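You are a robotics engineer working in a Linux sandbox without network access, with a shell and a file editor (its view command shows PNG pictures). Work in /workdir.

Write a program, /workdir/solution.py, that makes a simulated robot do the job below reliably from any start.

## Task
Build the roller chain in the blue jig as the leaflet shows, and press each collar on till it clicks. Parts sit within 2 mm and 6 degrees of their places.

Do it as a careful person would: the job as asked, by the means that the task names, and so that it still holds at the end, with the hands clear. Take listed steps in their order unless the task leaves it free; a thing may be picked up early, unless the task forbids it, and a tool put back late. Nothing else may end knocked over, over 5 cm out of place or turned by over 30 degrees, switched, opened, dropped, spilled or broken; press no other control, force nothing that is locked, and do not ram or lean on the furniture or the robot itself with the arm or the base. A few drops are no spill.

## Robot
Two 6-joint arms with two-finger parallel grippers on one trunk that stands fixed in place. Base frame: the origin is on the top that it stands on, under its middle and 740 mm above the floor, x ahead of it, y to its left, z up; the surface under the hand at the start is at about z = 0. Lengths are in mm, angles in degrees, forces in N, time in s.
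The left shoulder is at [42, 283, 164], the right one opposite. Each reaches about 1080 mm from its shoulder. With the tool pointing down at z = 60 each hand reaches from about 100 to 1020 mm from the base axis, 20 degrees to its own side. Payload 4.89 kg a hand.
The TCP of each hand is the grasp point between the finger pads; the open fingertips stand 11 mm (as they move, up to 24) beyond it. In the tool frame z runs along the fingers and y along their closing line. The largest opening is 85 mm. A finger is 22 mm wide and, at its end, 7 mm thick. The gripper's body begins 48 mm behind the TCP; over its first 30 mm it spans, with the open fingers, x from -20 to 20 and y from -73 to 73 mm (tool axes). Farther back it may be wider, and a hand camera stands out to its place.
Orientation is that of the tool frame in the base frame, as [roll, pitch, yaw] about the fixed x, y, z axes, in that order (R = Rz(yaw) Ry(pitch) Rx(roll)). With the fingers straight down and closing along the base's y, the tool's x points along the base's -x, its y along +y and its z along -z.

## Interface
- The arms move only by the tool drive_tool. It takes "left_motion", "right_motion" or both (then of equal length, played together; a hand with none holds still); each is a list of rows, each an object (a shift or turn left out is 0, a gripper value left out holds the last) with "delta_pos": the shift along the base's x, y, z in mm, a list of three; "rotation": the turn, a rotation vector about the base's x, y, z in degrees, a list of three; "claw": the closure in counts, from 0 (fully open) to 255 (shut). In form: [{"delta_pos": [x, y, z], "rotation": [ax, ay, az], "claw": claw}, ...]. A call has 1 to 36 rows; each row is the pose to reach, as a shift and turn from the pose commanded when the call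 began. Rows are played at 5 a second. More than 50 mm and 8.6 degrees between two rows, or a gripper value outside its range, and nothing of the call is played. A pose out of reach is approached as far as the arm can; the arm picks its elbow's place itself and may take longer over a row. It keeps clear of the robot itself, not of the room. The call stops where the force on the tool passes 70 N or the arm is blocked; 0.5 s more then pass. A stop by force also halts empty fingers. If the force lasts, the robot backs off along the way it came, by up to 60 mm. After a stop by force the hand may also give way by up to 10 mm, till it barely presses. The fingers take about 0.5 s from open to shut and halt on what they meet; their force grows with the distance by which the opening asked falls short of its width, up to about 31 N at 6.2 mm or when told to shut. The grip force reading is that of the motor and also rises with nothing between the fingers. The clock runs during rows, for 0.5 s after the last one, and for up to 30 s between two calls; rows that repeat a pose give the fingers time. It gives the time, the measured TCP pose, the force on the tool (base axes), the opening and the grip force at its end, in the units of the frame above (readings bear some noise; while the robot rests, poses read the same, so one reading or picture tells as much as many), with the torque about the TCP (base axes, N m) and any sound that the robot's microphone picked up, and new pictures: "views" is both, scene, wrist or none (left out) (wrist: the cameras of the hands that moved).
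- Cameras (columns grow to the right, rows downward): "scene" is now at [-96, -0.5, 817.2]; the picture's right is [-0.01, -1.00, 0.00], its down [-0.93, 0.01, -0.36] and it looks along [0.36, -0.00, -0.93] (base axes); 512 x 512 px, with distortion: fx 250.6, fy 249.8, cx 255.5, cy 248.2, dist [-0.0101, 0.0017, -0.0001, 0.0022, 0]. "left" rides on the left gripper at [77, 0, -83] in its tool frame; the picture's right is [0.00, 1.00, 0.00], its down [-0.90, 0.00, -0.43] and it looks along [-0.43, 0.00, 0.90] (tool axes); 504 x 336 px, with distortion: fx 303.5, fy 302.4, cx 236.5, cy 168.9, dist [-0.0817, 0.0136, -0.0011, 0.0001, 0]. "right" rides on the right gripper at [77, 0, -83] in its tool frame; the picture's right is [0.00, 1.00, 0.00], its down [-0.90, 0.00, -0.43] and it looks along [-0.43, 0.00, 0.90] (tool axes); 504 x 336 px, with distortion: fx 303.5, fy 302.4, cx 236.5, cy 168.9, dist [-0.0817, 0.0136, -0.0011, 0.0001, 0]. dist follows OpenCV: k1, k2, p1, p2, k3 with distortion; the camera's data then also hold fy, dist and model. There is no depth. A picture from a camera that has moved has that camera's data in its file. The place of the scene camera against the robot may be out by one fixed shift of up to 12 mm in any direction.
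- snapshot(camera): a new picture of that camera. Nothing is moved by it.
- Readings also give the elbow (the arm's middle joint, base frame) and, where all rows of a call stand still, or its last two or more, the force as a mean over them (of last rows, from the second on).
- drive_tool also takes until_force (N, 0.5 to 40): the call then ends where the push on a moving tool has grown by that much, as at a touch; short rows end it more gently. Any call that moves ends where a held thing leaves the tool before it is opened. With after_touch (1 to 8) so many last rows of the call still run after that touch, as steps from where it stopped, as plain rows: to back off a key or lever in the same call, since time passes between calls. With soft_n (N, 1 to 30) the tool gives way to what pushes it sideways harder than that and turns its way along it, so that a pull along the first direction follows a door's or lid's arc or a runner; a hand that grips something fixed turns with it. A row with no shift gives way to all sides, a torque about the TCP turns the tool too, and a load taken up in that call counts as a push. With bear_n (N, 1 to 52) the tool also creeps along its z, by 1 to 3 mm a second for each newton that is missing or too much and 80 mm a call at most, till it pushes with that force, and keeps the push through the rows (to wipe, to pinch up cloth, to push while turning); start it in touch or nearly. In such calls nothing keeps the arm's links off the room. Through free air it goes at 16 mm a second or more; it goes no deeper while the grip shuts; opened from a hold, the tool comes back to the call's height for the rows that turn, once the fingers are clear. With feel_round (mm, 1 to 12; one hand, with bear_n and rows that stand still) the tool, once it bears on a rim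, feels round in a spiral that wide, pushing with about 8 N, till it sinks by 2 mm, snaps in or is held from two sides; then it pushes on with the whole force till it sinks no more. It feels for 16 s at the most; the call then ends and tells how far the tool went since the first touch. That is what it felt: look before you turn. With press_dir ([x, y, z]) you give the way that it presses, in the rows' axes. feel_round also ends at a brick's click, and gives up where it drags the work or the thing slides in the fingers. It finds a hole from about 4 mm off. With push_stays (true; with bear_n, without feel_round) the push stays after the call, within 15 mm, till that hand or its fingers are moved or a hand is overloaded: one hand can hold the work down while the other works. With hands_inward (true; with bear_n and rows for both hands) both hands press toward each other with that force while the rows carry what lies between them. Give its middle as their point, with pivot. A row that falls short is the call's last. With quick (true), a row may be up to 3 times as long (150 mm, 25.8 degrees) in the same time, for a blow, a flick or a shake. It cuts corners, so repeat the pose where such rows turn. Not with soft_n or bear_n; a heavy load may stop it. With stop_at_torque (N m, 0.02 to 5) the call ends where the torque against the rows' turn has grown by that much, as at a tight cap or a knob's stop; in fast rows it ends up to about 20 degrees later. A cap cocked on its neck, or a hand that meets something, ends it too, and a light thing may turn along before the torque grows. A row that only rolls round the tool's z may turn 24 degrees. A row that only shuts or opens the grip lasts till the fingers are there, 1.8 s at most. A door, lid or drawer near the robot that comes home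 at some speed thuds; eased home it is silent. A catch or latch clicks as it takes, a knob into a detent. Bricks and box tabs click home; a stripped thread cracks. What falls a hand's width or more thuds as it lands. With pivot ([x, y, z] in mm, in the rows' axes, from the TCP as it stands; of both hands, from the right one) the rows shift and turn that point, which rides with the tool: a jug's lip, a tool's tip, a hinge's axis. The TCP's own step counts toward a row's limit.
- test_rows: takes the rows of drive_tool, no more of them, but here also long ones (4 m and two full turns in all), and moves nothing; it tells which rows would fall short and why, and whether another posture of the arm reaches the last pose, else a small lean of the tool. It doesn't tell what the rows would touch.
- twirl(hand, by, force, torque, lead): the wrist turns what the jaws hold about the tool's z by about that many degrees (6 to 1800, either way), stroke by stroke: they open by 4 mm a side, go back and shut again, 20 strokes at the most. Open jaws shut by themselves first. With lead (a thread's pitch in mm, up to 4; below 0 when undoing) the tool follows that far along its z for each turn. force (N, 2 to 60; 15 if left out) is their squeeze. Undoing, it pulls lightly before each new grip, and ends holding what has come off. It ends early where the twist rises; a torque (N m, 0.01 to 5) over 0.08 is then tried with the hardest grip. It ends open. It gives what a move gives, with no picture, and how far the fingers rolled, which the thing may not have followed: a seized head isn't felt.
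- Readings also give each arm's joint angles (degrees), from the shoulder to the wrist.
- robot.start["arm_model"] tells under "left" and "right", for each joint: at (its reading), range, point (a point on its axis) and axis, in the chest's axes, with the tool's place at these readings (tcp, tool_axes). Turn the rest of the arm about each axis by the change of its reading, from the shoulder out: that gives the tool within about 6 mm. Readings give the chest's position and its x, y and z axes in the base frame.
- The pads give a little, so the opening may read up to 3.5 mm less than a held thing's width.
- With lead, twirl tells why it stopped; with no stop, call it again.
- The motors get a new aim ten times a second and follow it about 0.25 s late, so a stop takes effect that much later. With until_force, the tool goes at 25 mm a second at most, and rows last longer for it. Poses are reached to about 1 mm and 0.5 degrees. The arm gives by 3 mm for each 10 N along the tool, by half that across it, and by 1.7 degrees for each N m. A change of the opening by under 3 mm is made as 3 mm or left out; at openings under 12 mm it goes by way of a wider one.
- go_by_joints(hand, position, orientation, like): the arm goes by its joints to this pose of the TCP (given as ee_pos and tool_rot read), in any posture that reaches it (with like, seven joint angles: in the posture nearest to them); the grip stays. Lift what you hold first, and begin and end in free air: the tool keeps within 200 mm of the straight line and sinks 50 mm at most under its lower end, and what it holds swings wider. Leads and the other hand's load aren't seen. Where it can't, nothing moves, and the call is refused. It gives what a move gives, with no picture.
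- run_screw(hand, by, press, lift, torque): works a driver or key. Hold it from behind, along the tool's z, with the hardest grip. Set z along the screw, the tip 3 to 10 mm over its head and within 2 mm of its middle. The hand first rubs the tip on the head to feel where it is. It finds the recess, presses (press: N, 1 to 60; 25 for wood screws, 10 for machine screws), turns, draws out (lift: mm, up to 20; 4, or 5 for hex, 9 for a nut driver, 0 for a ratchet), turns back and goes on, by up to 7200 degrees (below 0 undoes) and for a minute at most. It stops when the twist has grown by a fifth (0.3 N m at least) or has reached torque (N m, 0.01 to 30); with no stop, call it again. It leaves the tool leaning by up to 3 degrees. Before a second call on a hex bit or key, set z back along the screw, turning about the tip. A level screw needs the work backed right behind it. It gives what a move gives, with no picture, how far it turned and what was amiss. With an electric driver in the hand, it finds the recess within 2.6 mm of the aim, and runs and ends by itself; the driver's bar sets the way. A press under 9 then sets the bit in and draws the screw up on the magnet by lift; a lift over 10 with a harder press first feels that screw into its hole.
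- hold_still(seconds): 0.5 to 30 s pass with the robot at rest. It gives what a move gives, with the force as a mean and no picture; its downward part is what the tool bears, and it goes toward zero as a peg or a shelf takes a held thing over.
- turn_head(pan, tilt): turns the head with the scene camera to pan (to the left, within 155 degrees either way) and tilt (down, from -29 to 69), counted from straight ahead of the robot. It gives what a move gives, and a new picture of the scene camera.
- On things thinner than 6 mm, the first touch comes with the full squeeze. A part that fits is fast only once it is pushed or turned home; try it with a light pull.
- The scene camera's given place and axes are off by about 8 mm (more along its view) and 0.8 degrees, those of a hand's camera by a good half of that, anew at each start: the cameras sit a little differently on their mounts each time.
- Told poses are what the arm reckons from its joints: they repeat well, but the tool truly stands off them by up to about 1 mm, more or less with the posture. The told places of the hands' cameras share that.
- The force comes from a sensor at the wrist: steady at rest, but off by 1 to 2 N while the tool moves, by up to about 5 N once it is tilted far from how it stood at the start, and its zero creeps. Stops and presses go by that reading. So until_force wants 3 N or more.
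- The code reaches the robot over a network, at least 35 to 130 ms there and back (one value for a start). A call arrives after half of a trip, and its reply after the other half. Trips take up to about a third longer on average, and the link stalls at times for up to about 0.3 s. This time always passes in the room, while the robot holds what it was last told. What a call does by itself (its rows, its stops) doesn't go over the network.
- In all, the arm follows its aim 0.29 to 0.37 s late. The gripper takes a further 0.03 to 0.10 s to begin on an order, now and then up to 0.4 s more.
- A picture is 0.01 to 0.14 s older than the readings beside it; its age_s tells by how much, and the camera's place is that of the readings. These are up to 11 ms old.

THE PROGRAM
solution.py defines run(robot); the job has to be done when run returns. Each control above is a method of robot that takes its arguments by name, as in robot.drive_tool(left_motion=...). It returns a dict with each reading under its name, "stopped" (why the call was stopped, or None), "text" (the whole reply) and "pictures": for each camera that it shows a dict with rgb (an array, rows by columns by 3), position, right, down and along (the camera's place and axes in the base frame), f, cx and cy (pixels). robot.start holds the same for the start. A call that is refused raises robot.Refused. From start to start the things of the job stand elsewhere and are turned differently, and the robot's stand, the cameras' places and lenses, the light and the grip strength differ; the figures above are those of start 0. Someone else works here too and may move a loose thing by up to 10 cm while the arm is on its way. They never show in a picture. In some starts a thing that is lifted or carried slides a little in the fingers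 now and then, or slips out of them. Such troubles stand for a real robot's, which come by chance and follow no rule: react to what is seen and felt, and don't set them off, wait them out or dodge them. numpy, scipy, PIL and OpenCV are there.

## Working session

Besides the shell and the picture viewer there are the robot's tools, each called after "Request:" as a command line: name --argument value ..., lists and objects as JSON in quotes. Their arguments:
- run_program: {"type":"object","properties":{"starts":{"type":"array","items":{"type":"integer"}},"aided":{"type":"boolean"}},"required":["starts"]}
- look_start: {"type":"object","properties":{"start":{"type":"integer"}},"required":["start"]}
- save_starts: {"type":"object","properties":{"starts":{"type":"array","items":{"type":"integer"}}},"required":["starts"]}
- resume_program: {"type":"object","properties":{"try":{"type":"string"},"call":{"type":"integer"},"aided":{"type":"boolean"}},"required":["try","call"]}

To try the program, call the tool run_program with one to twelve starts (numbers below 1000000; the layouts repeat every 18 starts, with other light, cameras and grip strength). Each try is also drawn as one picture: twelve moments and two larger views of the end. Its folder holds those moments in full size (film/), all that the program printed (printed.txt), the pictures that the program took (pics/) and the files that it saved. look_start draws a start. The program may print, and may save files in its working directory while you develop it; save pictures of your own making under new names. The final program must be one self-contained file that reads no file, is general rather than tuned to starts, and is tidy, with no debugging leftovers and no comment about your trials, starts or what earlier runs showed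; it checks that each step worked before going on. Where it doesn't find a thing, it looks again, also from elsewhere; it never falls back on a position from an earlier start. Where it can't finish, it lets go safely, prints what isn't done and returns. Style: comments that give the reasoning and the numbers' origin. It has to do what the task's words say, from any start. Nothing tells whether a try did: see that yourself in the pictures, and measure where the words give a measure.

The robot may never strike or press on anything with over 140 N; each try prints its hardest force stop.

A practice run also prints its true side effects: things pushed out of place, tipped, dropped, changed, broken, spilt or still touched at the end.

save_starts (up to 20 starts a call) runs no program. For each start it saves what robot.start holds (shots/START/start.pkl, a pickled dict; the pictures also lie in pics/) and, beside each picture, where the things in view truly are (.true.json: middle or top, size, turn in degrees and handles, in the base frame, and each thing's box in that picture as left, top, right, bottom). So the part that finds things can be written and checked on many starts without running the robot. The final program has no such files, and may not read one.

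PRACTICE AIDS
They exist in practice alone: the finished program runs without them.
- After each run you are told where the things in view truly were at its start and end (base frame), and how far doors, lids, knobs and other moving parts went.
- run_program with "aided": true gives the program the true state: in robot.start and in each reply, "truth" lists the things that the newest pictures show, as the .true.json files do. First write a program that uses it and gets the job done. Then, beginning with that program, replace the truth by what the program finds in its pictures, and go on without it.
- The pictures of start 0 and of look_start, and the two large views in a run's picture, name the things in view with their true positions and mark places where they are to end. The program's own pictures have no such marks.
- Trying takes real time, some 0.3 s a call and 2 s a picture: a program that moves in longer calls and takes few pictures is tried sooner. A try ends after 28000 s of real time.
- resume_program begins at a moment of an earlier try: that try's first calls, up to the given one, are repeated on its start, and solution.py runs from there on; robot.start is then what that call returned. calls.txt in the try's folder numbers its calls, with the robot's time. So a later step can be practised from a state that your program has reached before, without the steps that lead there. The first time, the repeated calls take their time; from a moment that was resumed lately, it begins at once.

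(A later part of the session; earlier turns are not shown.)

View /workdir/v/all0.png

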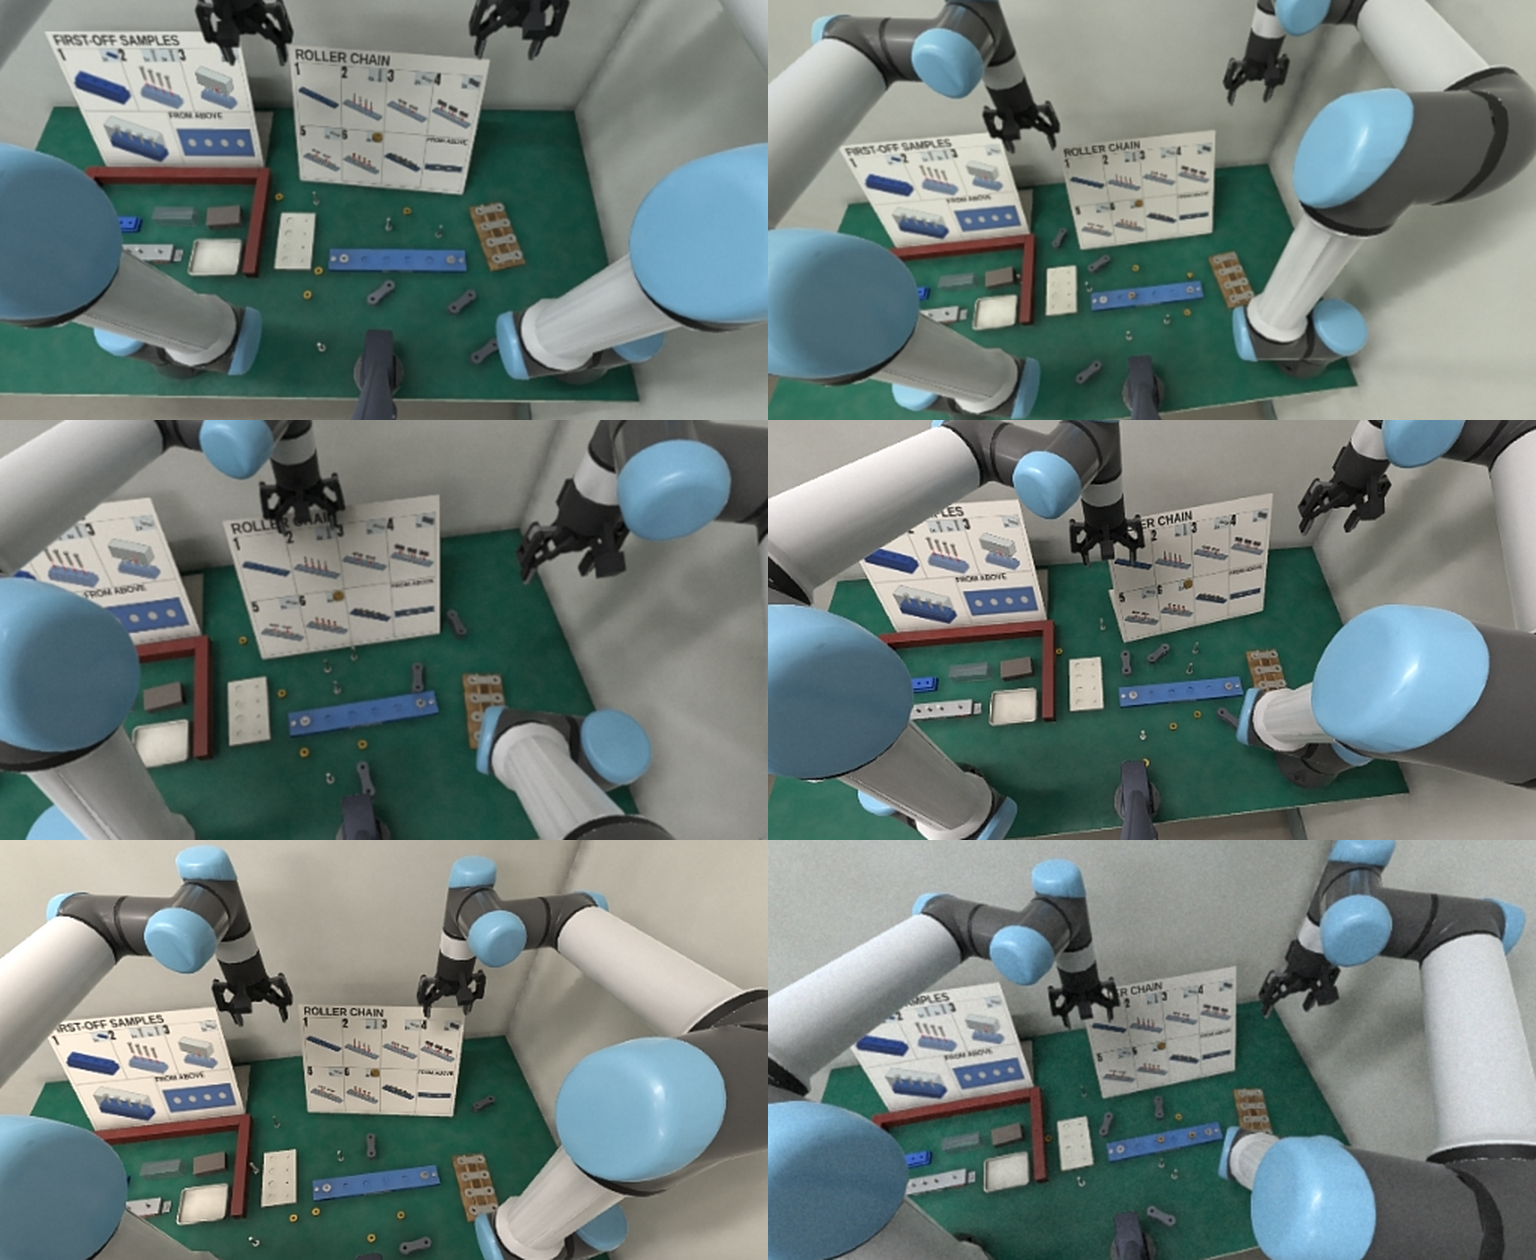

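View /workdir/v/all1.png

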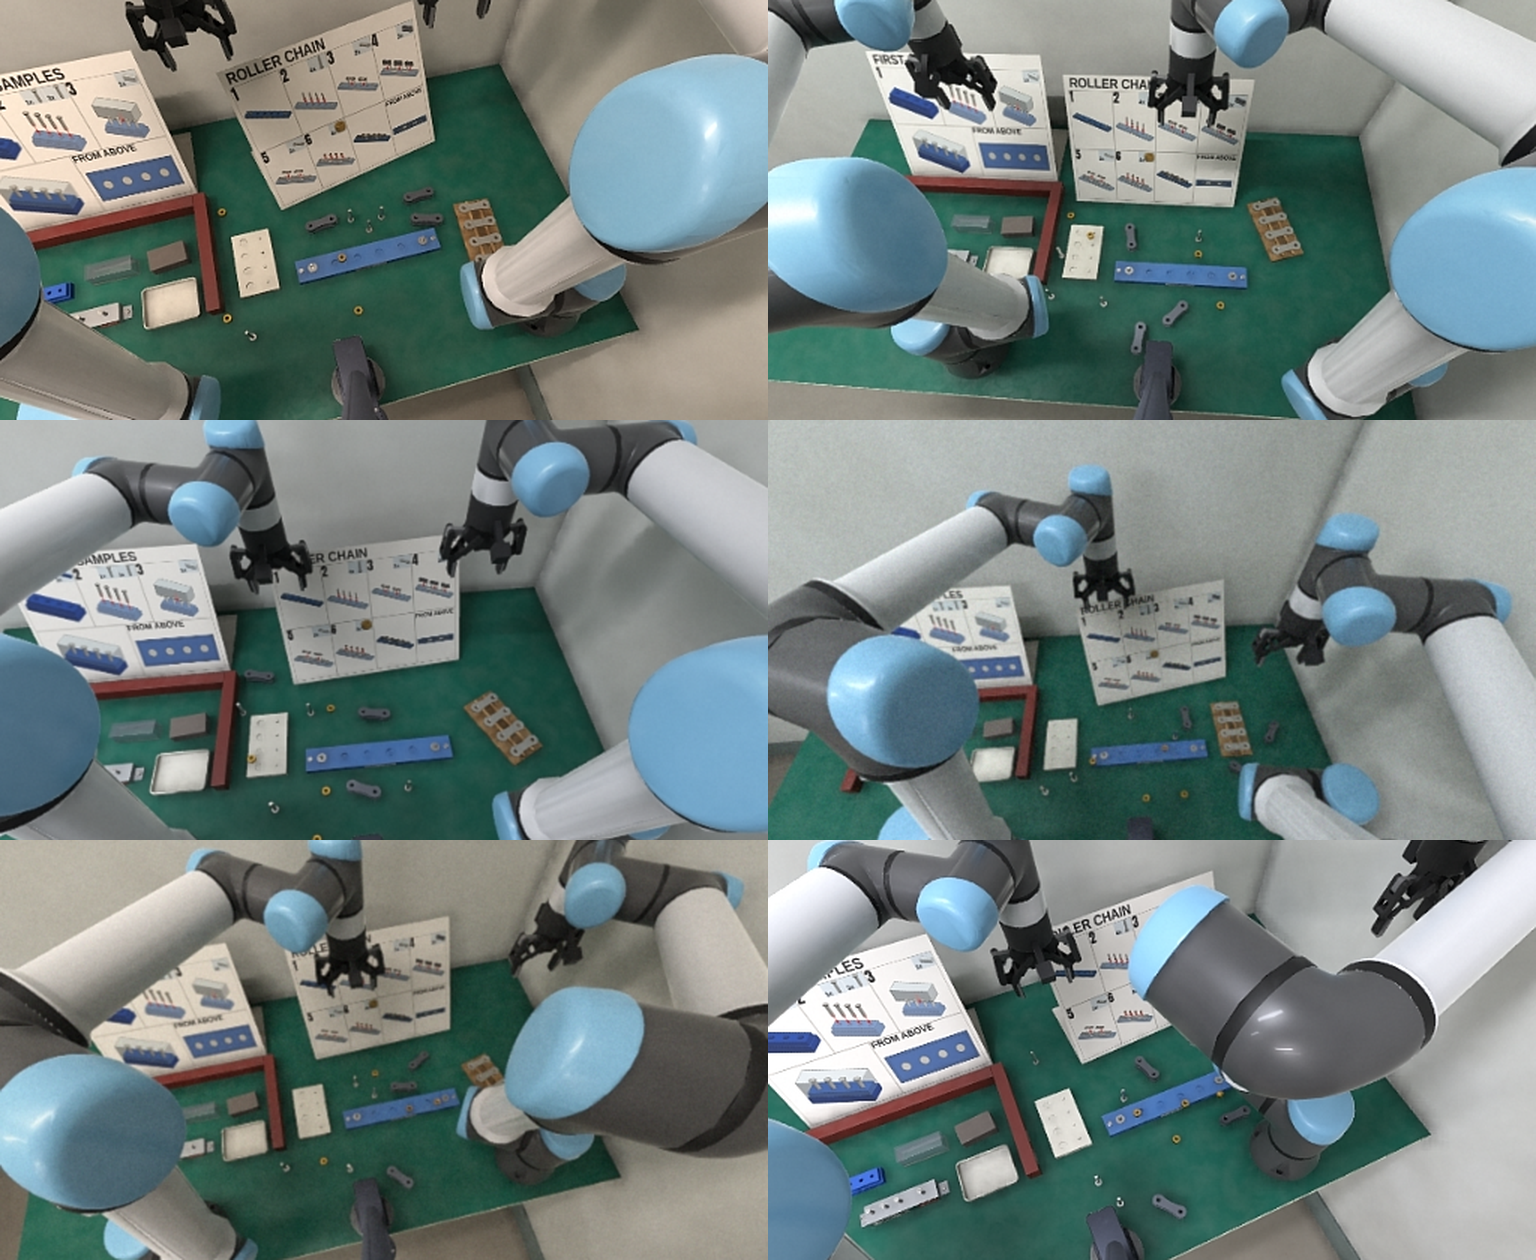

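View /workdir/v/all2.png

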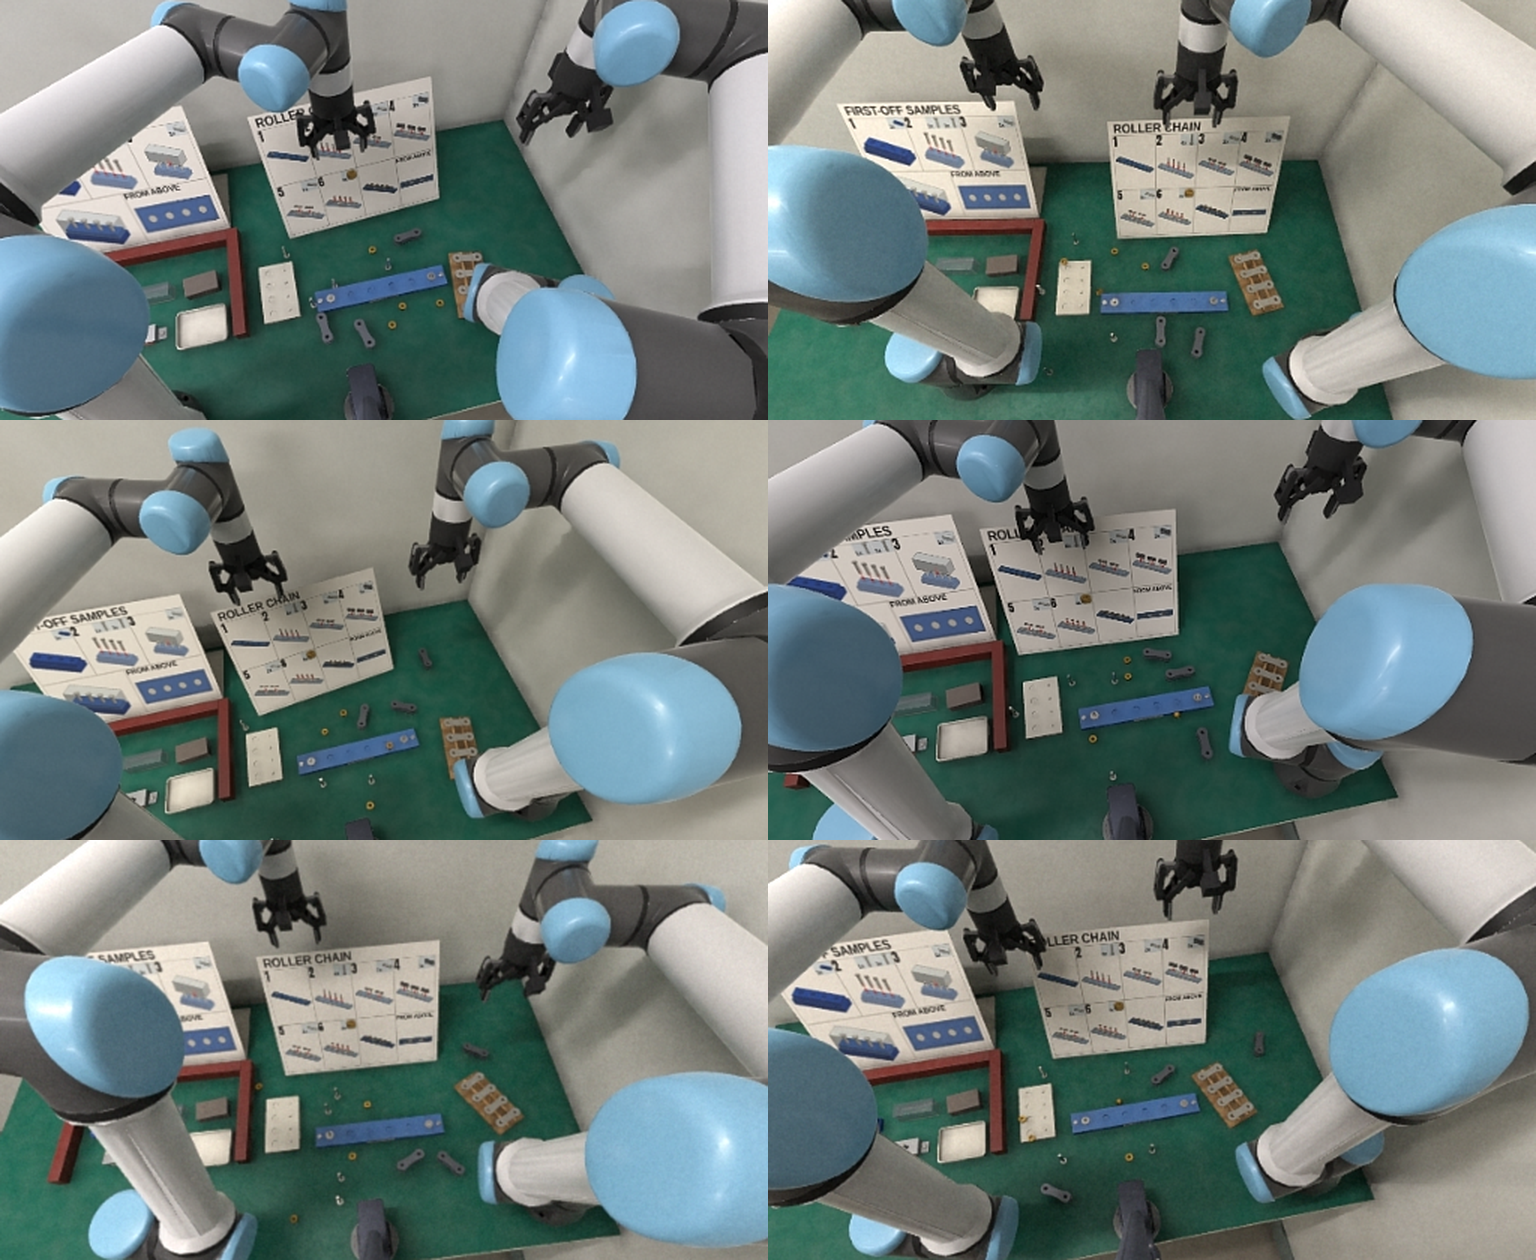

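```bash
cd /workdir; python3 -c "
import json,pickle
for s in range(18):
    T={}
    for c in ['scene','left','right']:
        for t in json.load(open(f'shots/{s}/pics/000_{c}.true.json'))['things']:
            T[(t['name'],tuple(t.get('centre',[])))]=t
    st=pickle.load(open(f'shots/{s}/start.pkl','rb'))
    print('==',s,st['left_ee_pos'],st['left_tool_rot'],st['right_ee_pos'],st['right_tool_rot'],st['head pan, tilt'], st['pictures']['left']['f'],st['pictures']['right']['f'],st['pictures']['scene']['f'], st['pictures']['scene']['position'],st['chest position'])
    for n in sorted(set(k[0] for k in T)):
        print('  ',n,[(tuple(int(a) for a in k[1]),T[k].get('yaw'))+((T[k].get('tilt'),) if T[k].get('tilt') else ()) for k in T if k[0]==n], T[[k for k in T if k[0]==n][0]].get('size'))
"
```

```text
== 0 [514.0, 225.1, 338.0] [180.0, 0.0, -180.0] [516.8, -218.2, 352.0] [-180.0, 0.0, -180.0] [-0.5, 68.8] 303.5 303.5 250.6 [-9.600e+01 -5.000e-01  8.172e+02] [0.0, -0.2, 164.0]
   chain pin [((357, -19, 22), -155.0), ((429, 165, 22), 30.0), ((338, -141, 22), 100.0)] [14.0, 14.0, 44.0]
   collar [((402, -65, 5), -98.0), ((440, 259, 5), 131.0)] [17.0, 17.0, 9.0]
   leaflet [((571, -7, 133), -95.0)] [420.0, 193.0, 265.0]
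   outer plate [((273, -297, 18), -77.0), ((316, -287, 18), -77.0), ((359, -277, 18), -77.0), ((402, -267, 18), -77.0)] [74.0, 24.0, 4.0]
   plate rest [((338, -282, 8), -77.0)] [84.0, 176.0, 16.0]
   roller link [((162, -185, 10), -51.0), ((182, -3, 10), -48.0), ((51, -227, 10), -54.0)] [74.0, 24.0, 20.0]
   sanding pad [((375, 385, 13), None)] None
   white pin board [((315, 205, 9), -90.0)] [84.0, 150.0, 17.0]
== 1 [527.6, 189.8, 334.4] [180.0, -0.1, -180.0] [643.1, -351.7, 327.5] [-179.9, -0.1, -180.0] [-7.6, 64.0] 303.5 303.5 204.8 [-88.9  -9.5 822.8] [0.1, 0.1, 163.8]
   leaflet [((553, -61, 133), -88.0), ((629, 520, 133), -90.0)] [420.0, 193.0, 265.0]
   outer plate [((225, -306, 18), -82.0), ((269, -300, 18), -82.0), ((312, -294, 18), -82.0), ((356, -289, 18), -82.0)] [74.0, 24.0, 4.0]
   roller link [((69, 134, 10), -57.0), ((496, 211, 10), -26.0), ((386, 91, 10), 122.0)] [74.0, 24.0, 20.0]
   sanding pad [((375, 385, 13), None)] None
   white pin board [((315, 205, 9), -90.0)] [84.0, 150.0, 17.0]
== 2 [560.9, 13.1, 259.2] [-180.0, 0.1, -179.9] [310.9, -357.8, 340.3] [179.6, 0.0, 179.6] [-10.0, 64.5] 303.5 303.5 274.5 [-90.  -12.3 822.3] [0.2, -0.1, 163.8]
   chain pin [((333, 10, 22), 26.0), ((413, -40, 22), -116.0), ((390, 24, 22), 27.0), ((134, 48, 22), -142.0)] [14.0, 14.0, 44.0]
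   collar [((200, 95, 5), -69.0), ((197, -27, 5), 122.0), ((344, 131, 5), -10.0), ((499, 213, 5), 99.0)] [17.0, 17.0, 9.0]
   leaflet [((539, -40, 133), -90.0)] [420.0, 193.0, 265.0]
   outer plate [((165, -294, 18), -99.0), ((209, -301, 18), -99.0), ((252, -308, 18), -99.0), ((296, -315, 18), -99.0)] [74.0, 24.0, 4.0]
   roller link [((120, -22, 10), 5.0), ((456, -293, 10), -169.0), ((328, -171, 10), 169.0)] [74.0, 24.0, 20.0]
== 3 [474.9, 8.8, 266.7] [-179.9, 0.0, -179.9] [453.9, -430.8, 332.0] [-180.0, 0.0, -180.0] [-7.0, 67.1] 303.5 303.5 225.7 [-93.6  -8.3 819.2] [-0.1, 0.0, 164.0]
   chain pin [((491, 52, 22), 0.0), ((326, -172, 22), 95.0), ((387, -198, 22), -119.0)] [14.0, 14.0, 44.0]
   collar [((422, 175, 5), -50.0)] [17.0, 17.0, 9.0]
   dish [((268, 290, 8), -90.0)] [115.0, 92.0, 15.0]
   leaflet [((564, -195, 133), -81.0)] [420.0, 193.0, 265.0]
   outer plate [((258, -380, 18), -90.0), ((302, -380, 18), -90.0), ((346, -380, 18), -90.0)] [74.0, 24.0, 4.0]
   plate rest [((280, -380, 8), -90.0)] [84.0, 176.0, 16.0]
   roller link [((383, -94, 10), -53.0), ((177, -251, 10), 45.0), ((363, -5, 10), -1.0)] [74.0, 24.0, 20.0]
   sanding pad [((375, 285, 13), None)] None
   white pin board [((315, 105, 9), -90.0)] [84.0, 150.0, 17.0]
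== 4 [536.4, 166.6, 336.6] [179.9, 0.1, -180.0] [548.6, -248.2, 296.3] [180.0, 0.0, -180.0] [-8.1, 57.0] 303.5 303.5 231.3 [-78.6 -11.7 832.3] [0.1, 0.1, 164.0]
   chain pin [((156, 258, 22), 76.0), ((481, 216, 22), -33.0)] [14.0, 14.0, 44.0]
   leaflet [((572, -95, 133), -100.0), ((629, 520, 133), -90.0)] [420.0, 193.0, 265.0]
   outer plate [((158, -289, 18), -92.0), ((202, -290, 18), -92.0), ((246, -291, 18), -92.0), ((290, -293, 18), -92.0)] [74.0, 24.0, 4.0]
   plate rest [((224, -291, 8), -92.0)] [84.0, 176.0, 16.0]
   roller link [((97, -109, 10), 96.0), ((370, -40, 10), 175.0), ((467, -382, 10), -70.0)] [74.0, 24.0, 20.0]
   sanding pad [((375, 385, 13), None)] None
   white pin board [((315, 205, 9), -90.0)] [84.0, 150.0, 17.0]
== 5 [474.7, -0.4, 289.0] [179.9, 0.2, 180.0] [371.8, -420.2, 334.0] [-179.9, 0.0, 179.9] [-12.2, 61.6] 303.5 303.5 216.7 [-86.2 -16.  826. ] [0.0, 0.0, 164.0]
   chain pin [((472, 61, 22), -54.0)] [14.0, 14.0, 44.0]
   collar [((269, -129, 19), -68.0), ((263, -216, 19), -137.0), ((334, -196, 5), -134.0)] [17.0, 17.0, 9.0]
   leaflet [((550, -198, 133), -88.0)] [420.0, 193.0, 265.0]
   outer plate [((231, -399, 18), -100.0), ((275, -406, 18), -100.0), ((318, -414, 18), -100.0), ((361, -421, 18), -100.0)] [74.0, 24.0, 4.0]
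   plate rest [((296, -410, 8), -100.0)] [84.0, 176.0, 16.0]
   roller link [((350, 11, 10), 154.0), ((68, -83, 10), -129.0), ((373, -147, 10), -10.0)] [74.0, 24.0, 20.0]
   sanding pad [((375, 285, 13), None)] None
   white pin board [((315, 105, 9), -90.0)] [84.0, 150.0, 17.0]
== 6 [548.4, 119.2, 325.8] [-180.0, 0.0, -179.9] [506.9, -313.5, 347.2] [-180.0, 0.0, 180.0] [-16.0, 68.8] 303.5 303.5 260.3 [-98.5 -17.7 817.2] [-0.1, -0.0, 163.9]
   chain pin [((355, -145, 22), -35.0), ((330, -109, 22), -53.0), ((367, -75, 22), -49.0), ((151, 187, 22), -165.0)] [14.0, 14.0, 44.0]
   collar [((463, 210, 5), 70.0), ((204, 232, 5), 72.0), ((269, -32, 19), -114.0), ((148, -37, 5), 67.0)] [17.0, 17.0, 9.0]
   leaflet [((576, -107, 133), -76.0)] [420.0, 193.0, 265.0]
   outer plate [((185, -347, 18), -94.0), ((229, -350, 18), -94.0), ((273, -353, 18), -94.0), ((317, -357, 18), -94.0)] [74.0, 24.0, 4.0]
   roller link [((369, -6, 10), -84.0), ((383, -242, 10), 94.0), ((316, -241, 10), -107.0)] [74.0, 24.0, 20.0]
== 7 [484.1, 408.4, 301.6] [180.0, 0.0, 180.0] [474.2, -28.4, 289.3] [180.0, 0.1, 180.0] [4.1, 67.0] 303.5 303.5 241.1 [-93.3   4.8 819.2] [0.0, -0.1, 164.0]
   case lid [((375, 505, 17), -90.0)] [98.0, 36.0, 33.0]
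   chain pin [((303, 261, 22), 12.0), ((370, -83, 22), 165.0), ((191, 268, 22), 35.0)] [14.0, 14.0, 44.0]
   collar [((358, 192, 17), 38.0), ((421, 255, 5), -148.0)] [17.0, 17.0, 9.0]
   leaflet [((568, 37, 133), -90.0), ((629, 520, 133), -90.0)] [420.0, 193.0, 265.0]
   outer plate [((350, -298, 18), -72.0), ((392, -285, 18), -72.0), ((434, -271, 18), -72.0), ((475, -257, 18), -72.0)] [74.0, 24.0, 4.0]
   roller link [((100, 49, 10), -7.0), ((361, 89, 10), -170.0), ((164, -32, 10), -41.0)] [74.0, 24.0, 20.0]
   sanding pad [((375, 385, 13), None)] None
== 8 [545.1, 131.4, 254.6] [180.0, 0.0, 180.0] [501.2, -252.2, 300.3] [180.0, 0.0, -180.0] [-6.9, 59.6] 303.5 303.5 259.7 [-82.2  -9.4 828.6] [-0.1, -0.0, 163.9]
   chain pin [((183, -94, 22), 82.0), ((166, 186, 22), -65.0), ((388, 109, 22), -142.0), ((405, 268, 22), 86.0)] [14.0, 14.0, 44.0]
   collar [((394, 61, 5), 128.0), ((96, 100, 5), -116.0), ((193, 79, 5), 7.0), ((279, 237, 17), -3.0)] [17.0, 17.0, 9.0]
   leaflet [((585, -53, 133), -86.0)] [420.0, 193.0, 265.0]
   outer plate [((246, -360, 18), -63.0), ((285, -340, 18), -63.0), ((324, -320, 18), -63.0), ((363, -300, 18), -63.0)] [74.0, 24.0, 4.0]
   roller link [((501, 233, 10), 77.0), ((365, -39, 10), 79.0), ((187, 0, 10), -112.0)] [74.0, 24.0, 20.0]
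== 9 [559.1, 43.9, 283.6] [180.0, 0.0, -180.0] [337.5, -334.0, 297.6] [-179.9, 0.1, -179.9] [-5.3, 57.6] 303.5 303.5 212.4 [-78.9  -7.5 831.5] [0.0, -0.0, 164.1]
   chain pin [((310, -119, 22), -23.0), ((391, 4, 22), -159.0)] [14.0, 14.0, 44.0]
   collar [((271, -84, 19), -73.0)] [17.0, 17.0, 9.0]
   leaflet [((570, -87, 133), -79.0)] [420.0, 193.0, 265.0]
   outer plate [((259, -285, 18), -90.0), ((303, -285, 18), -90.0), ((347, -285, 18), -90.0), ((391, -285, 18), -90.0)] [74.0, 24.0, 4.0]
   plate rest [((325, -285, 8), -90.0)] [84.0, 176.0, 16.0]
   roller link [((366, -157, 10), 1.0), ((298, -398, 10), 145.0), ((189, -285, 10), 51.0)] [74.0, 24.0, 20.0]
   white pin board [((315, 205, 9), -90.0)] [84.0, 150.0, 17.0]
== 10 [469.9, -64.1, 263.2] [179.9, -0.1, 179.9] [437.9, -488.6, 260.7] [-180.0, 0.1, -179.9] [-12.9, 67.4] 303.5 303.5 213.4 [-95.4 -14.9 818.8] [-0.1, -0.1, 163.9]
   chain pin [((372, -32, 22), -43.0)] [14.0, 14.0, 44.0]
   collar [((393, -94, 5), -178.0)] [17.0, 17.0, 9.0]
   leaflet [((586, -139, 133), -88.0)] [420.0, 193.0, 265.0]
   outer plate [((268, -416, 18), -75.0), ((310, -405, 18), -75.0), ((353, -393, 18), -75.0)] [74.0, 24.0, 4.0]
   plate rest [((289, -410, 8), -75.0)] [84.0, 176.0, 16.0]
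   roller link [((328, -162, 10), 78.0), ((79, -89, 10), -139.0), ((402, -226, 10), 121.0)] [74.0, 24.0, 20.0]
   sanding pad [((375, 285, 13), None)] None
   white pin board [((315, 105, 9), -90.0)] [84.0, 150.0, 17.0]
== 11 [470.4, -64.5, 258.7] [-180.0, -0.1, 180.0] [268.5, -658.6, 349.3] [180.0, 0.0, 180.0] [-24.4, 66.4] 303.5 303.5 262.6 [-98.2 -28.1 819.9] [-0.1, 0.0, 163.8]
   chain pin [((317, -145, 22), -41.0), ((93, -43, 22), 105.0), ((154, -18, 22), 12.0), ((498, 12, 22), 93.0)] [14.0, 14.0, 44.0]
   collar [((233, -353, 8), 88.0, 90), ((263, -155, 19), 116.0), ((174, -211, 5), 110.0)] [17.0, 17.0, 9.0]
   leaflet [((556, -291, 133), -86.0)] [420.0, 193.0, 265.0]
   outer plate [((244, -561, 18), -71.0), ((286, -546, 18), -71.0), ((327, -532, 18), -71.0), ((369, -517, 18), -71.0)] [74.0, 24.0, 4.0]
   roller link [((365, -224, 10), -161.0), ((44, -132, 10), -142.0), ((170, -356, 10), -90.0)] [74.0, 24.0, 20.0]
   white pin board [((315, 5, 9), -90.0)] [84.0, 150.0, 17.0]
== 12 [472.0, -51.3, 269.7] [180.0, 0.0, -179.9] [360.9, -429.3, 328.5] [180.0, 0.0, -179.9] [-13.1, 65.4] 303.5 303.5 242.5 [-92.3 -15.8 821.1] [0.3, 0.0, 163.9]
   chain pin [((322, -120, 22), -129.0), ((415, 125, 22), -79.0)] [14.0, 14.0, 44.0]
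   collar [((377, -92, 5), -106.0)] [17.0, 17.0, 9.0]
   leaflet [((575, -91, 133), -85.0)] [420.0, 193.0, 265.0]
   outer plate [((207, -303, 18), -100.0), ((251, -310, 18), -100.0), ((294, -317, 18), -100.0)] [74.0, 24.0, 4.0]
   plate rest [((229, -306, 8), -100.0)] [84.0, 176.0, 16.0]
   roller link [((162, -25, 10), 16.0), ((392, -188, 10), 98.0), ((198, 62, 10), -173.0)] [74.0, 24.0, 20.0]
   white pin board [((315, 155, 9), -90.0)] [84.0, 150.0, 17.0]
== 13 [558.6, 281.4, 316.1] [180.0, 0.1, 180.0] [466.4, -88.1, 344.7] [180.0, 0.0, 180.0] [-1.4, 65.9] 303.5 303.5 224.2 [-91.3  -1.7 820.5] [-0.0, 0.1, 164.0]
   case lid [((325, 505, 17), -90.0)] [98.0, 36.0, 33.0]
   chain pin [((402, 198, 22), -9.0)] [14.0, 14.0, 44.0]
   collar [((367, 90, 5), -8.0)] [17.0, 17.0, 9.0]
   leaflet [((512, -124, 133), -88.0), ((579, 520, 133), -90.0)] [420.0, 193.0, 265.0]
   outer plate [((209, -299, 18), -76.0), ((251, -288, 18), -76.0), ((294, -277, 18), -76.0), ((336, -266, 18), -76.0)] [74.0, 24.0, 4.0]
   plate rest [((272, -282, 8), -76.0)] [84.0, 176.0, 16.0]
   roller link [((138, -29, 10), 177.0), ((339, -60, 10), -30.0), ((109, -119, 10), 166.0)] [74.0, 24.0, 20.0]
   sanding pad [((325, 385, 13), None)] None
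   white pin board [((263, 192, 9), -88.0)] [84.0, 150.0, 17.0]
== 14 [551.1, 104.9, 321.5] [180.0, -0.1, -179.9] [476.8, -295.1, 339.7] [179.9, 0.0, 180.0] [-15.0, 58.5] 303.5 303.5 219.8 [-82.7 -20.8 830.2] [0.1, 0.0, 163.8]
   chain pin [((91, 193, 22), 133.0)] [14.0, 14.0, 44.0]
   collar [((392, -24, 5), -162.0), ((345, 37, 5), 175.0)] [17.0, 17.0, 9.0]
   leaflet [((571, 18, 133), -81.0)] [420.0, 193.0, 265.0]
   outer plate [((189, -303, 18), -100.0), ((232, -311, 18), -100.0), ((276, -319, 18), -100.0)] [74.0, 24.0, 4.0]
   plate rest [((211, -307, 8), -100.0)] [84.0, 176.0, 16.0]
   roller link [((364, -193, 10), -118.0), ((362, -75, 10), 157.0), ((516, -308, 10), -178.0)] [74.0, 24.0, 20.0]
   white pin board [((315, 205, 9), -90.0)] [84.0, 150.0, 17.0]
== 15 [559.3, 35.4, 253.5] [-180.0, 0.0, 180.0] [466.6, -437.9, 334.9] [180.0, 0.0, -179.9] [-11.7, 65.6] 303.5 303.5 244.8 [-92.3 -14.1 820.8] [-0.1, 0.0, 163.9]
   chain pin [((368, 79, 22), -41.0), ((309, 220, 22), -53.0)] [14.0, 14.0, 44.0]
   leaflet [((564, -8, 133), -92.0)] [420.0, 193.0, 265.0]
   outer plate [((255, -378, 18), -124.0), ((292, -402, 18), -124.0), ((328, -427, 18), -124.0)] [74.0, 24.0, 4.0]
   plate rest [((274, -390, 8), -124.0)] [84.0, 176.0, 16.0]
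   roller link [((341, -189, 10), 92.0), ((405, -145, 10), -111.0), ((151, -203, 10), -2.0)] [74.0, 24.0, 20.0]
   sanding pad [((375, 335, 13), None)] None
   white pin board [((315, 155, 9), -90.0)] [84.0, 150.0, 17.0]
== 16 [640.1, 101.3, 280.2] [-180.0, 0.0, 179.9] [446.3, -339.0, 248.0] [179.9, -0.1, 180.0] [-7.0, 65.6] 303.5 303.5 229.4 [-91.3  -8.4 820.9] [0.2, -0.1, 164.0]
   leaflet [((559, -13, 133), -90.0)] [420.0, 193.0, 265.0]
   outer plate [((258, -365, 18), -61.0), ((296, -344, 18), -61.0), ((335, -322, 18), -61.0), ((373, -301, 18), -61.0)] [74.0, 24.0, 4.0]
   plate rest [((316, -333, 8), -61.0)] [84.0, 176.0, 16.0]
   roller link [((158, -200, 10), 40.0), ((177, -105, 10), -63.0), ((473, -333, 10), -125.0)] [74.0, 24.0, 20.0]
   white pin board [((315, 205, 9), -90.0)] [84.0, 150.0, 17.0]
== 17 [538.2, 159.5, 260.9] [-180.0, 0.0, 180.0] [519.5, -210.9, 349.6] [180.0, 0.0, -180.0] [-10.8, 67.2] 303.5 303.5 234.9 [-94.5 -12.4 819. ] [-0.0, 0.0, 164.1]
   chain pin [((423, 179, 22), -98.0), ((393, -39, 22), 8.0)] [14.0, 14.0, 44.0]
   dish [((268, 390, 8), -90.0)] [115.0, 92.0, 15.0]
   leaflet [((553, -63, 133), -94.0), ((629, 520, 133), -90.0)] [420.0, 193.0, 265.0]
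   outer plate [((217, -297, 18), -70.0), ((259, -282, 18), -70.0), ((300, -267, 18), -70.0), ((341, -251, 18), -70.0)] [74.0, 24.0, 4.0]
   plate rest [((279, -274, 8), -70.0)] [84.0, 176.0, 16.0]
   roller link [((99, 172, 10), 58.0), ((358, -129, 10), -59.0), ((407, -406, 10), -18.0)] [74.0, 24.0, 20.0]
   sanding pad [((375, 385, 13), None)] None
   white pin board [((315, 205, 9), -90.0)] [84.0, 150.0, 17.0]
```

```bash
cd /workdir; cat > solution.py <<'EOF'
import numpy as np, cv2, pickle
from scipy.spatial.transform import Rotation as Rot

def R_of(rpy): return Rot.from_euler('xyz', rpy, degrees=True)
DOWN = R_of([180,0,180])
class Bot:
    def __init__(s, robot):
        s.r=robot; s.last=robot.start
    def pose(s,h): return np.array(s.last[h+'_ee_pos']), R_of(s.last[h+'_tool_rot'])
    def move(s,h,p,R=None,claw=None,step=40,**kw):
        p0,R0=s.pose(h)
        if R is None: R=R0
        d=np.array(p,float)-p0; rv=(R*R0.inv()).as_rotvec(degrees=True)
        n=int(max(1,np.ceil(np.linalg.norm(d)/step),np.ceil(np.linalg.norm(rv)/8)))
        rows=[dict(delta_pos=list(d*(i+1)/n),rotation=list(rv*(i+1)/n)) for i in range(n)]
        if claw is not None:
            for r in rows: r['claw']=claw
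        s.last=s.r.drive_tool(**{h+'_motion':rows},**kw)
        print(h,np.round(p),'->',s.last[h+'_ee_pos'],s.last[h+'_tool_rot'],s.last['stopped'],s.last[h+'_joint angles'])
        return s.last
def run(robot):
    b=Bot(robot)
    print(robot.start.get('truth'))
    b.move('left',[400,300,340])
    b.move('right',[380,-218,350])
    ry=lambda a: Rot.from_euler('y',a,degrees=True)
    b.move('right',[400,-10,260],ry(-35)*DOWN,views='wrist')
    for y in (-130,-10,110):
        b.move('right',[440,y,200],ry(-40)*DOWN,views='wrist')
        b.move('right',[410,y,110],ry(-40)*DOWN,views='wrist')
    b.move('right',[300,0,250],DOWN,views='wrist')
    b.move('right',[260,-40,120],DOWN,views='wrist')
    b.move('right',[260,60,60],DOWN,views='wrist')
    b.move('right',[260,-100,60],DOWN,views='wrist')
    b.move('right',[338,-141,80],DOWN,views='wrist')
    b.move('right',[338,-280,80],DOWN,views='wrist')
    b.move('right',[402,-65,80],DOWN)
    r=b.move('right',[402,-65,25],DOWN,views='wrist')
    b.move('right',[402,-65,80],DOWN)
    b.move('right',[162,-185,80],DOWN)
    r=b.move('right',[162,-185,40],DOWN,views='both')
    print(r['text'])
    b.move('right',[162,-185,200],DOWN)
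EOF
```

```text
(no output)
```

Request:
run_program --starts '[0]' --aided true

```text
start 0: the program ran to its end; ended at 32 s after 21 calls; force stops 0; side effects: none; picture: runs/002_start0/film.png
truly, at the start (base frame, mm): outer plate middle [273.0, -297.0, 18.0], turned -77.0 degrees; chain pin middle [357.0, -19.0, 22.0], turned -155.0 degrees; outer plate middle [316.0, -287.0, 18.0], turned -77.0 degrees; chain pin middle [429.0, 165.0, 22.0], turned 30.0 degrees; outer plate middle [359.0, -277.0, 18.0], turned -77.0 degrees; chain pin middle [338.0, -141.0, 22.0], turned 100.0 degrees; outer plate middle [402.0, -267.0, 18.0], turned -77.0 degrees; roller link middle [162.0, -185.0, 10.0], turned -51.0 degrees; roller link middle [182.0, -3.0, 10.0], turned -48.0 degrees; roller link middle [51.0, -227.0, 10.0], turned -54.0 degrees; collar middle [402.0, -65.0, 5.0], turned -98.0 degrees; collar middle [440.0, 259.0, 5.0], turned 131.0 degrees; leaflet middle [571.0, -7.0, 133.0], turned -95.0 degrees; white pin board middle [315.0, 205.0, 9.0], turned -90.0 degrees; sanding pad middle [375.0, 385.0, 13.0]; plate rest middle [338.0, -282.0, 8.0], turned -77.0 degrees
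truly, at the end (base frame, mm): outer plate middle [273.0, -297.0, 18.0], turned -77.0 degrees; chain pin middle [357.0, -19.0, 22.0], turned -155.0 degrees; outer plate middle [316.0, -287.0, 18.0], turned -77.0 degrees; chain pin middle [429.0, 165.0, 22.0], turned 30.0 degrees; chain pin middle [338.0, -141.0, 22.0], turned 100.0 degrees; roller link middle [162.0, -185.0, 10.0], turned -51.0 degrees; roller link middle [182.0, -3.0, 10.0], turned -48.0 degrees; roller link middle [51.0, -227.0, 10.0], turned -54.0 degrees; collar middle [402.0, -65.0, 5.0], turned -98.0 degrees; collar middle [440.0, 259.0, 5.0], turned 131.0 degrees; plate rest middle [338.0, -282.0, 8.0], turned -77.0 degrees; sanding pad middle [375.0, 385.0, 13.0]; white pin board middle [315.0, 205.0, 9.0], turned -90.0 degrees; dish middle [268.0, 390.0, 8.0], turned -90.0 degrees; case lid middle [375.0, 505.0, 17.0], turned -90.0 degrees; leaflet middle [571.0, -7.0, 133.0], turned -95.0 degrees
90.1, 44.0]
right [260  60  60] -> [260.1, 61.0, 60.1] [-179.6, 0.0, -179.9] None [52.6, 16.4, 0.0, 117.0, 133.1, 90.2, 52.5]
right [ 260 -100   60] -> [259.7, -99.9, 59.7] [179.4, 0.0, 179.6] None [36.9, -2.2, 0.0, 139.4, 137.6, 89.5, 37.2]
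right [ 338 -141   80] -> [338.8, -141.8, 80.5] [-180.0, -0.1, -179.8] None [25.0, -2.3, 0.0, 135.0, 132.6, 90.0, 24.8]
right [ 338 -280   80] -> [337.7, -279.6, 79.8] [179.9, 0.0, -179.8] None [1.2, -16.7, 0.0, 146.1, 129.5, 89.9, 1.0]
right [402 -65  80] -> [401.3, -64.5, 79.3] [-179.4, -0.2, 179.6] None [30.6, 11.1, 0.0, 120.2, 130.9, 90.4, 30.9]
right [402 -65  25] -> [403.1, -64.9, 25.6] [179.9, 0.2, -179.8] None [30.3, 17.1, 0.0, 123.4, 140.8, 90.0, 30.1]
right [402 -65  80] -> [401.5, -65.7, 80.0] [179.8, 0.3, -179.9] None [30.3, 10.7, 0.0, 120.9, 132.0, 90.0, 30.1]
right [ 162 -185   80] -> [202.1, -154.5, 76.4] [-179.7, -0.1, 179.9] stopped in row 7 (right hand): the arm was blocked (forearm on something outside); the commanded pose is now the measured one [35.6, -18.0, 0.0, 147.5, 129.2, 90.2, 35.7]
right [ 162 -185   40] -> [187.2, -154.6, 61.4] [-179.7, -0.2, 179.8] stopped in row 2 (right hand): the arm was blocked; the commanded pose is now the measured one [37.4, -16.9, 0.0, 149.8, 132.5, 90.1, 37.6]
time: 30.5
left_ee_pos: [399.8, 299.3, 340.0]
left_tool_rot: [-180.0, 0.0, -180.0]
left_wrist_force: [-0.9, 0.1, -0.4]
left_wrist_torque: [-0.01, -0.13, 0.01]
left_width: 85.1
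left_grip_force: 0.1
left_joint angles: [-2.2, -21.6, 0.0, 108.3, 86.7, 90.0, -2.3]
left_elbow: [-96.0, 407.0, 559.1]
right_ee_pos: [187.2, -154.6, 61.4]
right_tool_rot: [-179.7, -0.2, 179.8]
right_wrist_force: [0.4, -0.4, 0.0]
right_wrist_torque: [0.05, 0.05, 0.01]
right_width: 85.1
right_grip_force: 0.1
right_joint angles: [37.4, -16.9, 0.0, 149.8, 132.5, 90.1, 37.6]
right_elbow: [-42.9, -490.1, 571.0]
right joints allow a turn about the tool's z of: [130.0, -210.0]
the right forearm leant on something, up to 43 N
chest position: [0.0, -0.2, 164.0]
chest axes: [[1.0, 0.0, 0.0], [0.0, 1.0, 0.0], [0.0, 0.0, 1.0]]
head pan, tilt: [-0.5, 68.8]
hardest press of base, trunk or arm so far: 74 N
stops so far: 2
stopped in row 2 (right hand): the arm was blocked; the commanded pose is now the measured one
right [ 162 -185  200] -> [184.6, -148.1, 67.8] [-178.7, -1.3, 179.5] stopped in row 2 (right hand): the arm was blocked (forearm on something outside); the commanded pose is now the measured one [38.9, -16.2, 0.0, 147.6, 129.5, 90.2, 39.4]
```

```bash
cd /workdir/runs/002_start0; ls . pics film; cat calls.txt; cut -c1-300 printed.txt | head -30
```

```text
.:
calls.txt
film
film.png
pics
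printed.txt
solution.py

film:
00_0s.png
01_6s.png
02_6s.png
03_12s.png
04_12s.png
05_17s.png
06_17s.png
07_24s.png
08_24s.png
09_30s.png
10_30s.png
11_32s.png

pics:
000_left.json
000_left.png
000_right.json
000_right.png
000_scene.json
000_scene.png
003_right.json
003_right.png
004_right.json
004_right.png
006_right.json
006_right.png
007_right.json
007_right.png
008_right.json
008_right.png
009_right.json
009_right.png
011_right.json
011_right.png
012_right.json
012_right.png
013_right.json
013_right.png
014_right.json
014_right.png
016_right.json
016_right.png
017_right.json
017_right.png
018_right.json
018_right.png
021_right.json
021_right.png
024_right.json
024_right.png
024_scene.json
024_scene.png
1 1.4 s drive_tool
2 2.9 s drive_tool
3 4.7 s drive_tool
4 6.2 s drive_tool
5 7.4 s drive_tool
6 8.9 s drive_tool
7 10.2 s drive_tool
8 11.6 s drive_tool
9 12.9 s drive_tool
10 14.8 s drive_tool
11 16.2 s drive_tool
12 17.5 s drive_tool
13 19.1 s drive_tool
14 20.4 s drive_tool
15 21.8 s drive_tool
16 23.7 s drive_tool
17 24.7 s drive_tool
18 25.8 s drive_tool
19 28.6 s drive_tool
20 30.5 s drive_tool
21 32.2 s drive_tool
[{'name': 'outer plate', 'centre': [273.0, -297.0, 18.0], 'size': [74.0, 24.0, 4.0], 'yaw': -77.0, 'tilt': 0, 'foot_top_z': [16.0, 20.0]}, {'name': 'chain pin', 'centre': [357.0, -19.0, 22.0], 'size': [14.0, 14.0, 44.0], 'yaw': -155.0, 'tilt': 0, 'foot_top_z': [0.0, 44.0]}, {'name': 'outer plate', '
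left [400 300 340] -> [399.6, 300.2, 339.8] [-179.8, 0.2, 180.0] None [-2.5, -21.8, 0.0, 108.4, 86.8, 89.8, -2.5]
right [ 380 -218  350] -> [379.2, -218.4, 350.1] [180.0, 0.2, 180.0] None [11.5, -19.0, 0.0, 105.2, 86.4, 90.0, 11.6]
right [400 -10 260] -> [400.3, -9.7, 260.1] [-179.6, 34.6, -179.7] None [46.7, -0.6, 0.0, 116.6, 141.2, 114.6, 41.0]
right [ 440 -130  200] -> [440.5, -130.1, 199.7] [179.4, 40.1, 179.6] None [30.6, -4.4, 0.0, 136.3, 167.9, 108.8, 24.6]
right [ 410 -130  110] -> [409.9, -130.4, 110.1] [-179.8, 40.1, 179.8] None [33.7, 7.9, 0.0, 144.4, 187.1, 111.2, 27.2]
right [440 -10 200] -> [439.7, -9.3, 200.0] [-179.6, 40.0, -179.6] None [44.8, 8.3, 0.0, 121.4, 160.4, 117.1, 37.0]
right [410 -10 110] -> [410.0, -10.5, 109.8] [179.6, 40.1, 179.9] None [47.3, 17.2, 0.0, 128.8, 176.0, 117.9, 39.6]
right [440 110 200] -> [440.3, 110.4, 200.1] [-179.9, 40.0, 180.0] None [53.6, 20.3, 0.0, 104.0, 150.7, 121.2, 46.2]
right [410 110 110] -> [409.8, 109.9, 110.1] [179.8, 40.1, 179.9] None [56.2, 27.1, 0.0, 110.6, 163.0, 122.3, 48.7]
right [300   0 250] -> [299.9, -0.0, 250.2] [179.8, -0.1, -179.9] None [44.1, -2.1, 0.0, 106.4, 104.4, 89.8, 44.0]
right [260 -40 120] -> [260.0, -40.8, 119.6] [-179.9, 0.0, -179.9] None [44.0, -1.6, 0.0, 127.0, 125.4, 90.1, 44.0]
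right [260  60  60] -> [260.1, 61.0, 60.1] [-179.6, 0.0, -179.9] None [52.6, 16.4, 0.0, 117.0, 133.1, 90.2, 52.5]
right [ 260 -100   60] -> [259.7, -99.9, 59.7] [179.4, 0.0, 179.6] None [36.9, -2.2, 0.0, 139.4, 137.6, 89.5, 37.2]
right [ 338 -141   80] -> [338.8, -141.8, 80.5] [-180.0, -0.1, -179.8] None [25.0, -2.3, 0.0, 135.0, 132.6, 90.0, 24.8]
right [ 338 -280   80] -> [337.7, -279.6, 79.8] [179.9, 0.0, -179.8] None [1.2, -16.7, 0.0, 146.1, 129.5, 89.9, 1.0]
right [402 -65  80] -> [401.3, -64.5, 79.3] [-179.4, -0.2, 179.6] None [30.6, 11.1, 0.0, 120.2, 130.9, 90.4, 30.9]
right [402 -65  25] -> [403.1, -64.9, 25.6] [179.9, 0.2, -179.8] None [30.3, 17.1, 0.0, 123.4, 140.8, 90.0, 30.1]
right [402 -65  80] -> [401.5, -65.7, 80.0] [179.8, 0.3, -179.9] None [30.3, 10.7, 0.0, 120.9, 132.0, 90.0, 30.1]
right [ 162 -185   80] -> [202.1, -154.5, 76.4] [-179.7, -0.1, 179.9] stopped in row 7 (right hand): the arm was blocked (forearm on something outside); the commanded pose is now the measured one [35.6, -18.0, 0.0, 147.5, 129.2, 90.2, 35.7]
right [ 162 -185   40] -> [187.2, -154.6, 61.4] [-179.7, -0.2, 179.8] stopped in row 2 (right hand): the arm was blocked; the commanded pose is now the measured one [37.4, -16.9, 0.0, 149.8, 132.5, 90.1, 37.6]
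time: 30.5
left_ee_pos: [399.8, 299.3, 340.0]
left_tool_rot: [-180.0, 0.0, -180.0]
left_wrist_force: [-0.9, 0.1, -0.4]
left_wrist_torque: [-0.01, -0.13, 0.01]
left_width: 85.1
left_grip_force: 0.1
left_joint angles: [-2.2, -21.6, 0.0, 108.3, 86.7, 90.0, -2.3]
left_elbow: [-96.0, 407.0, 559.1]
```

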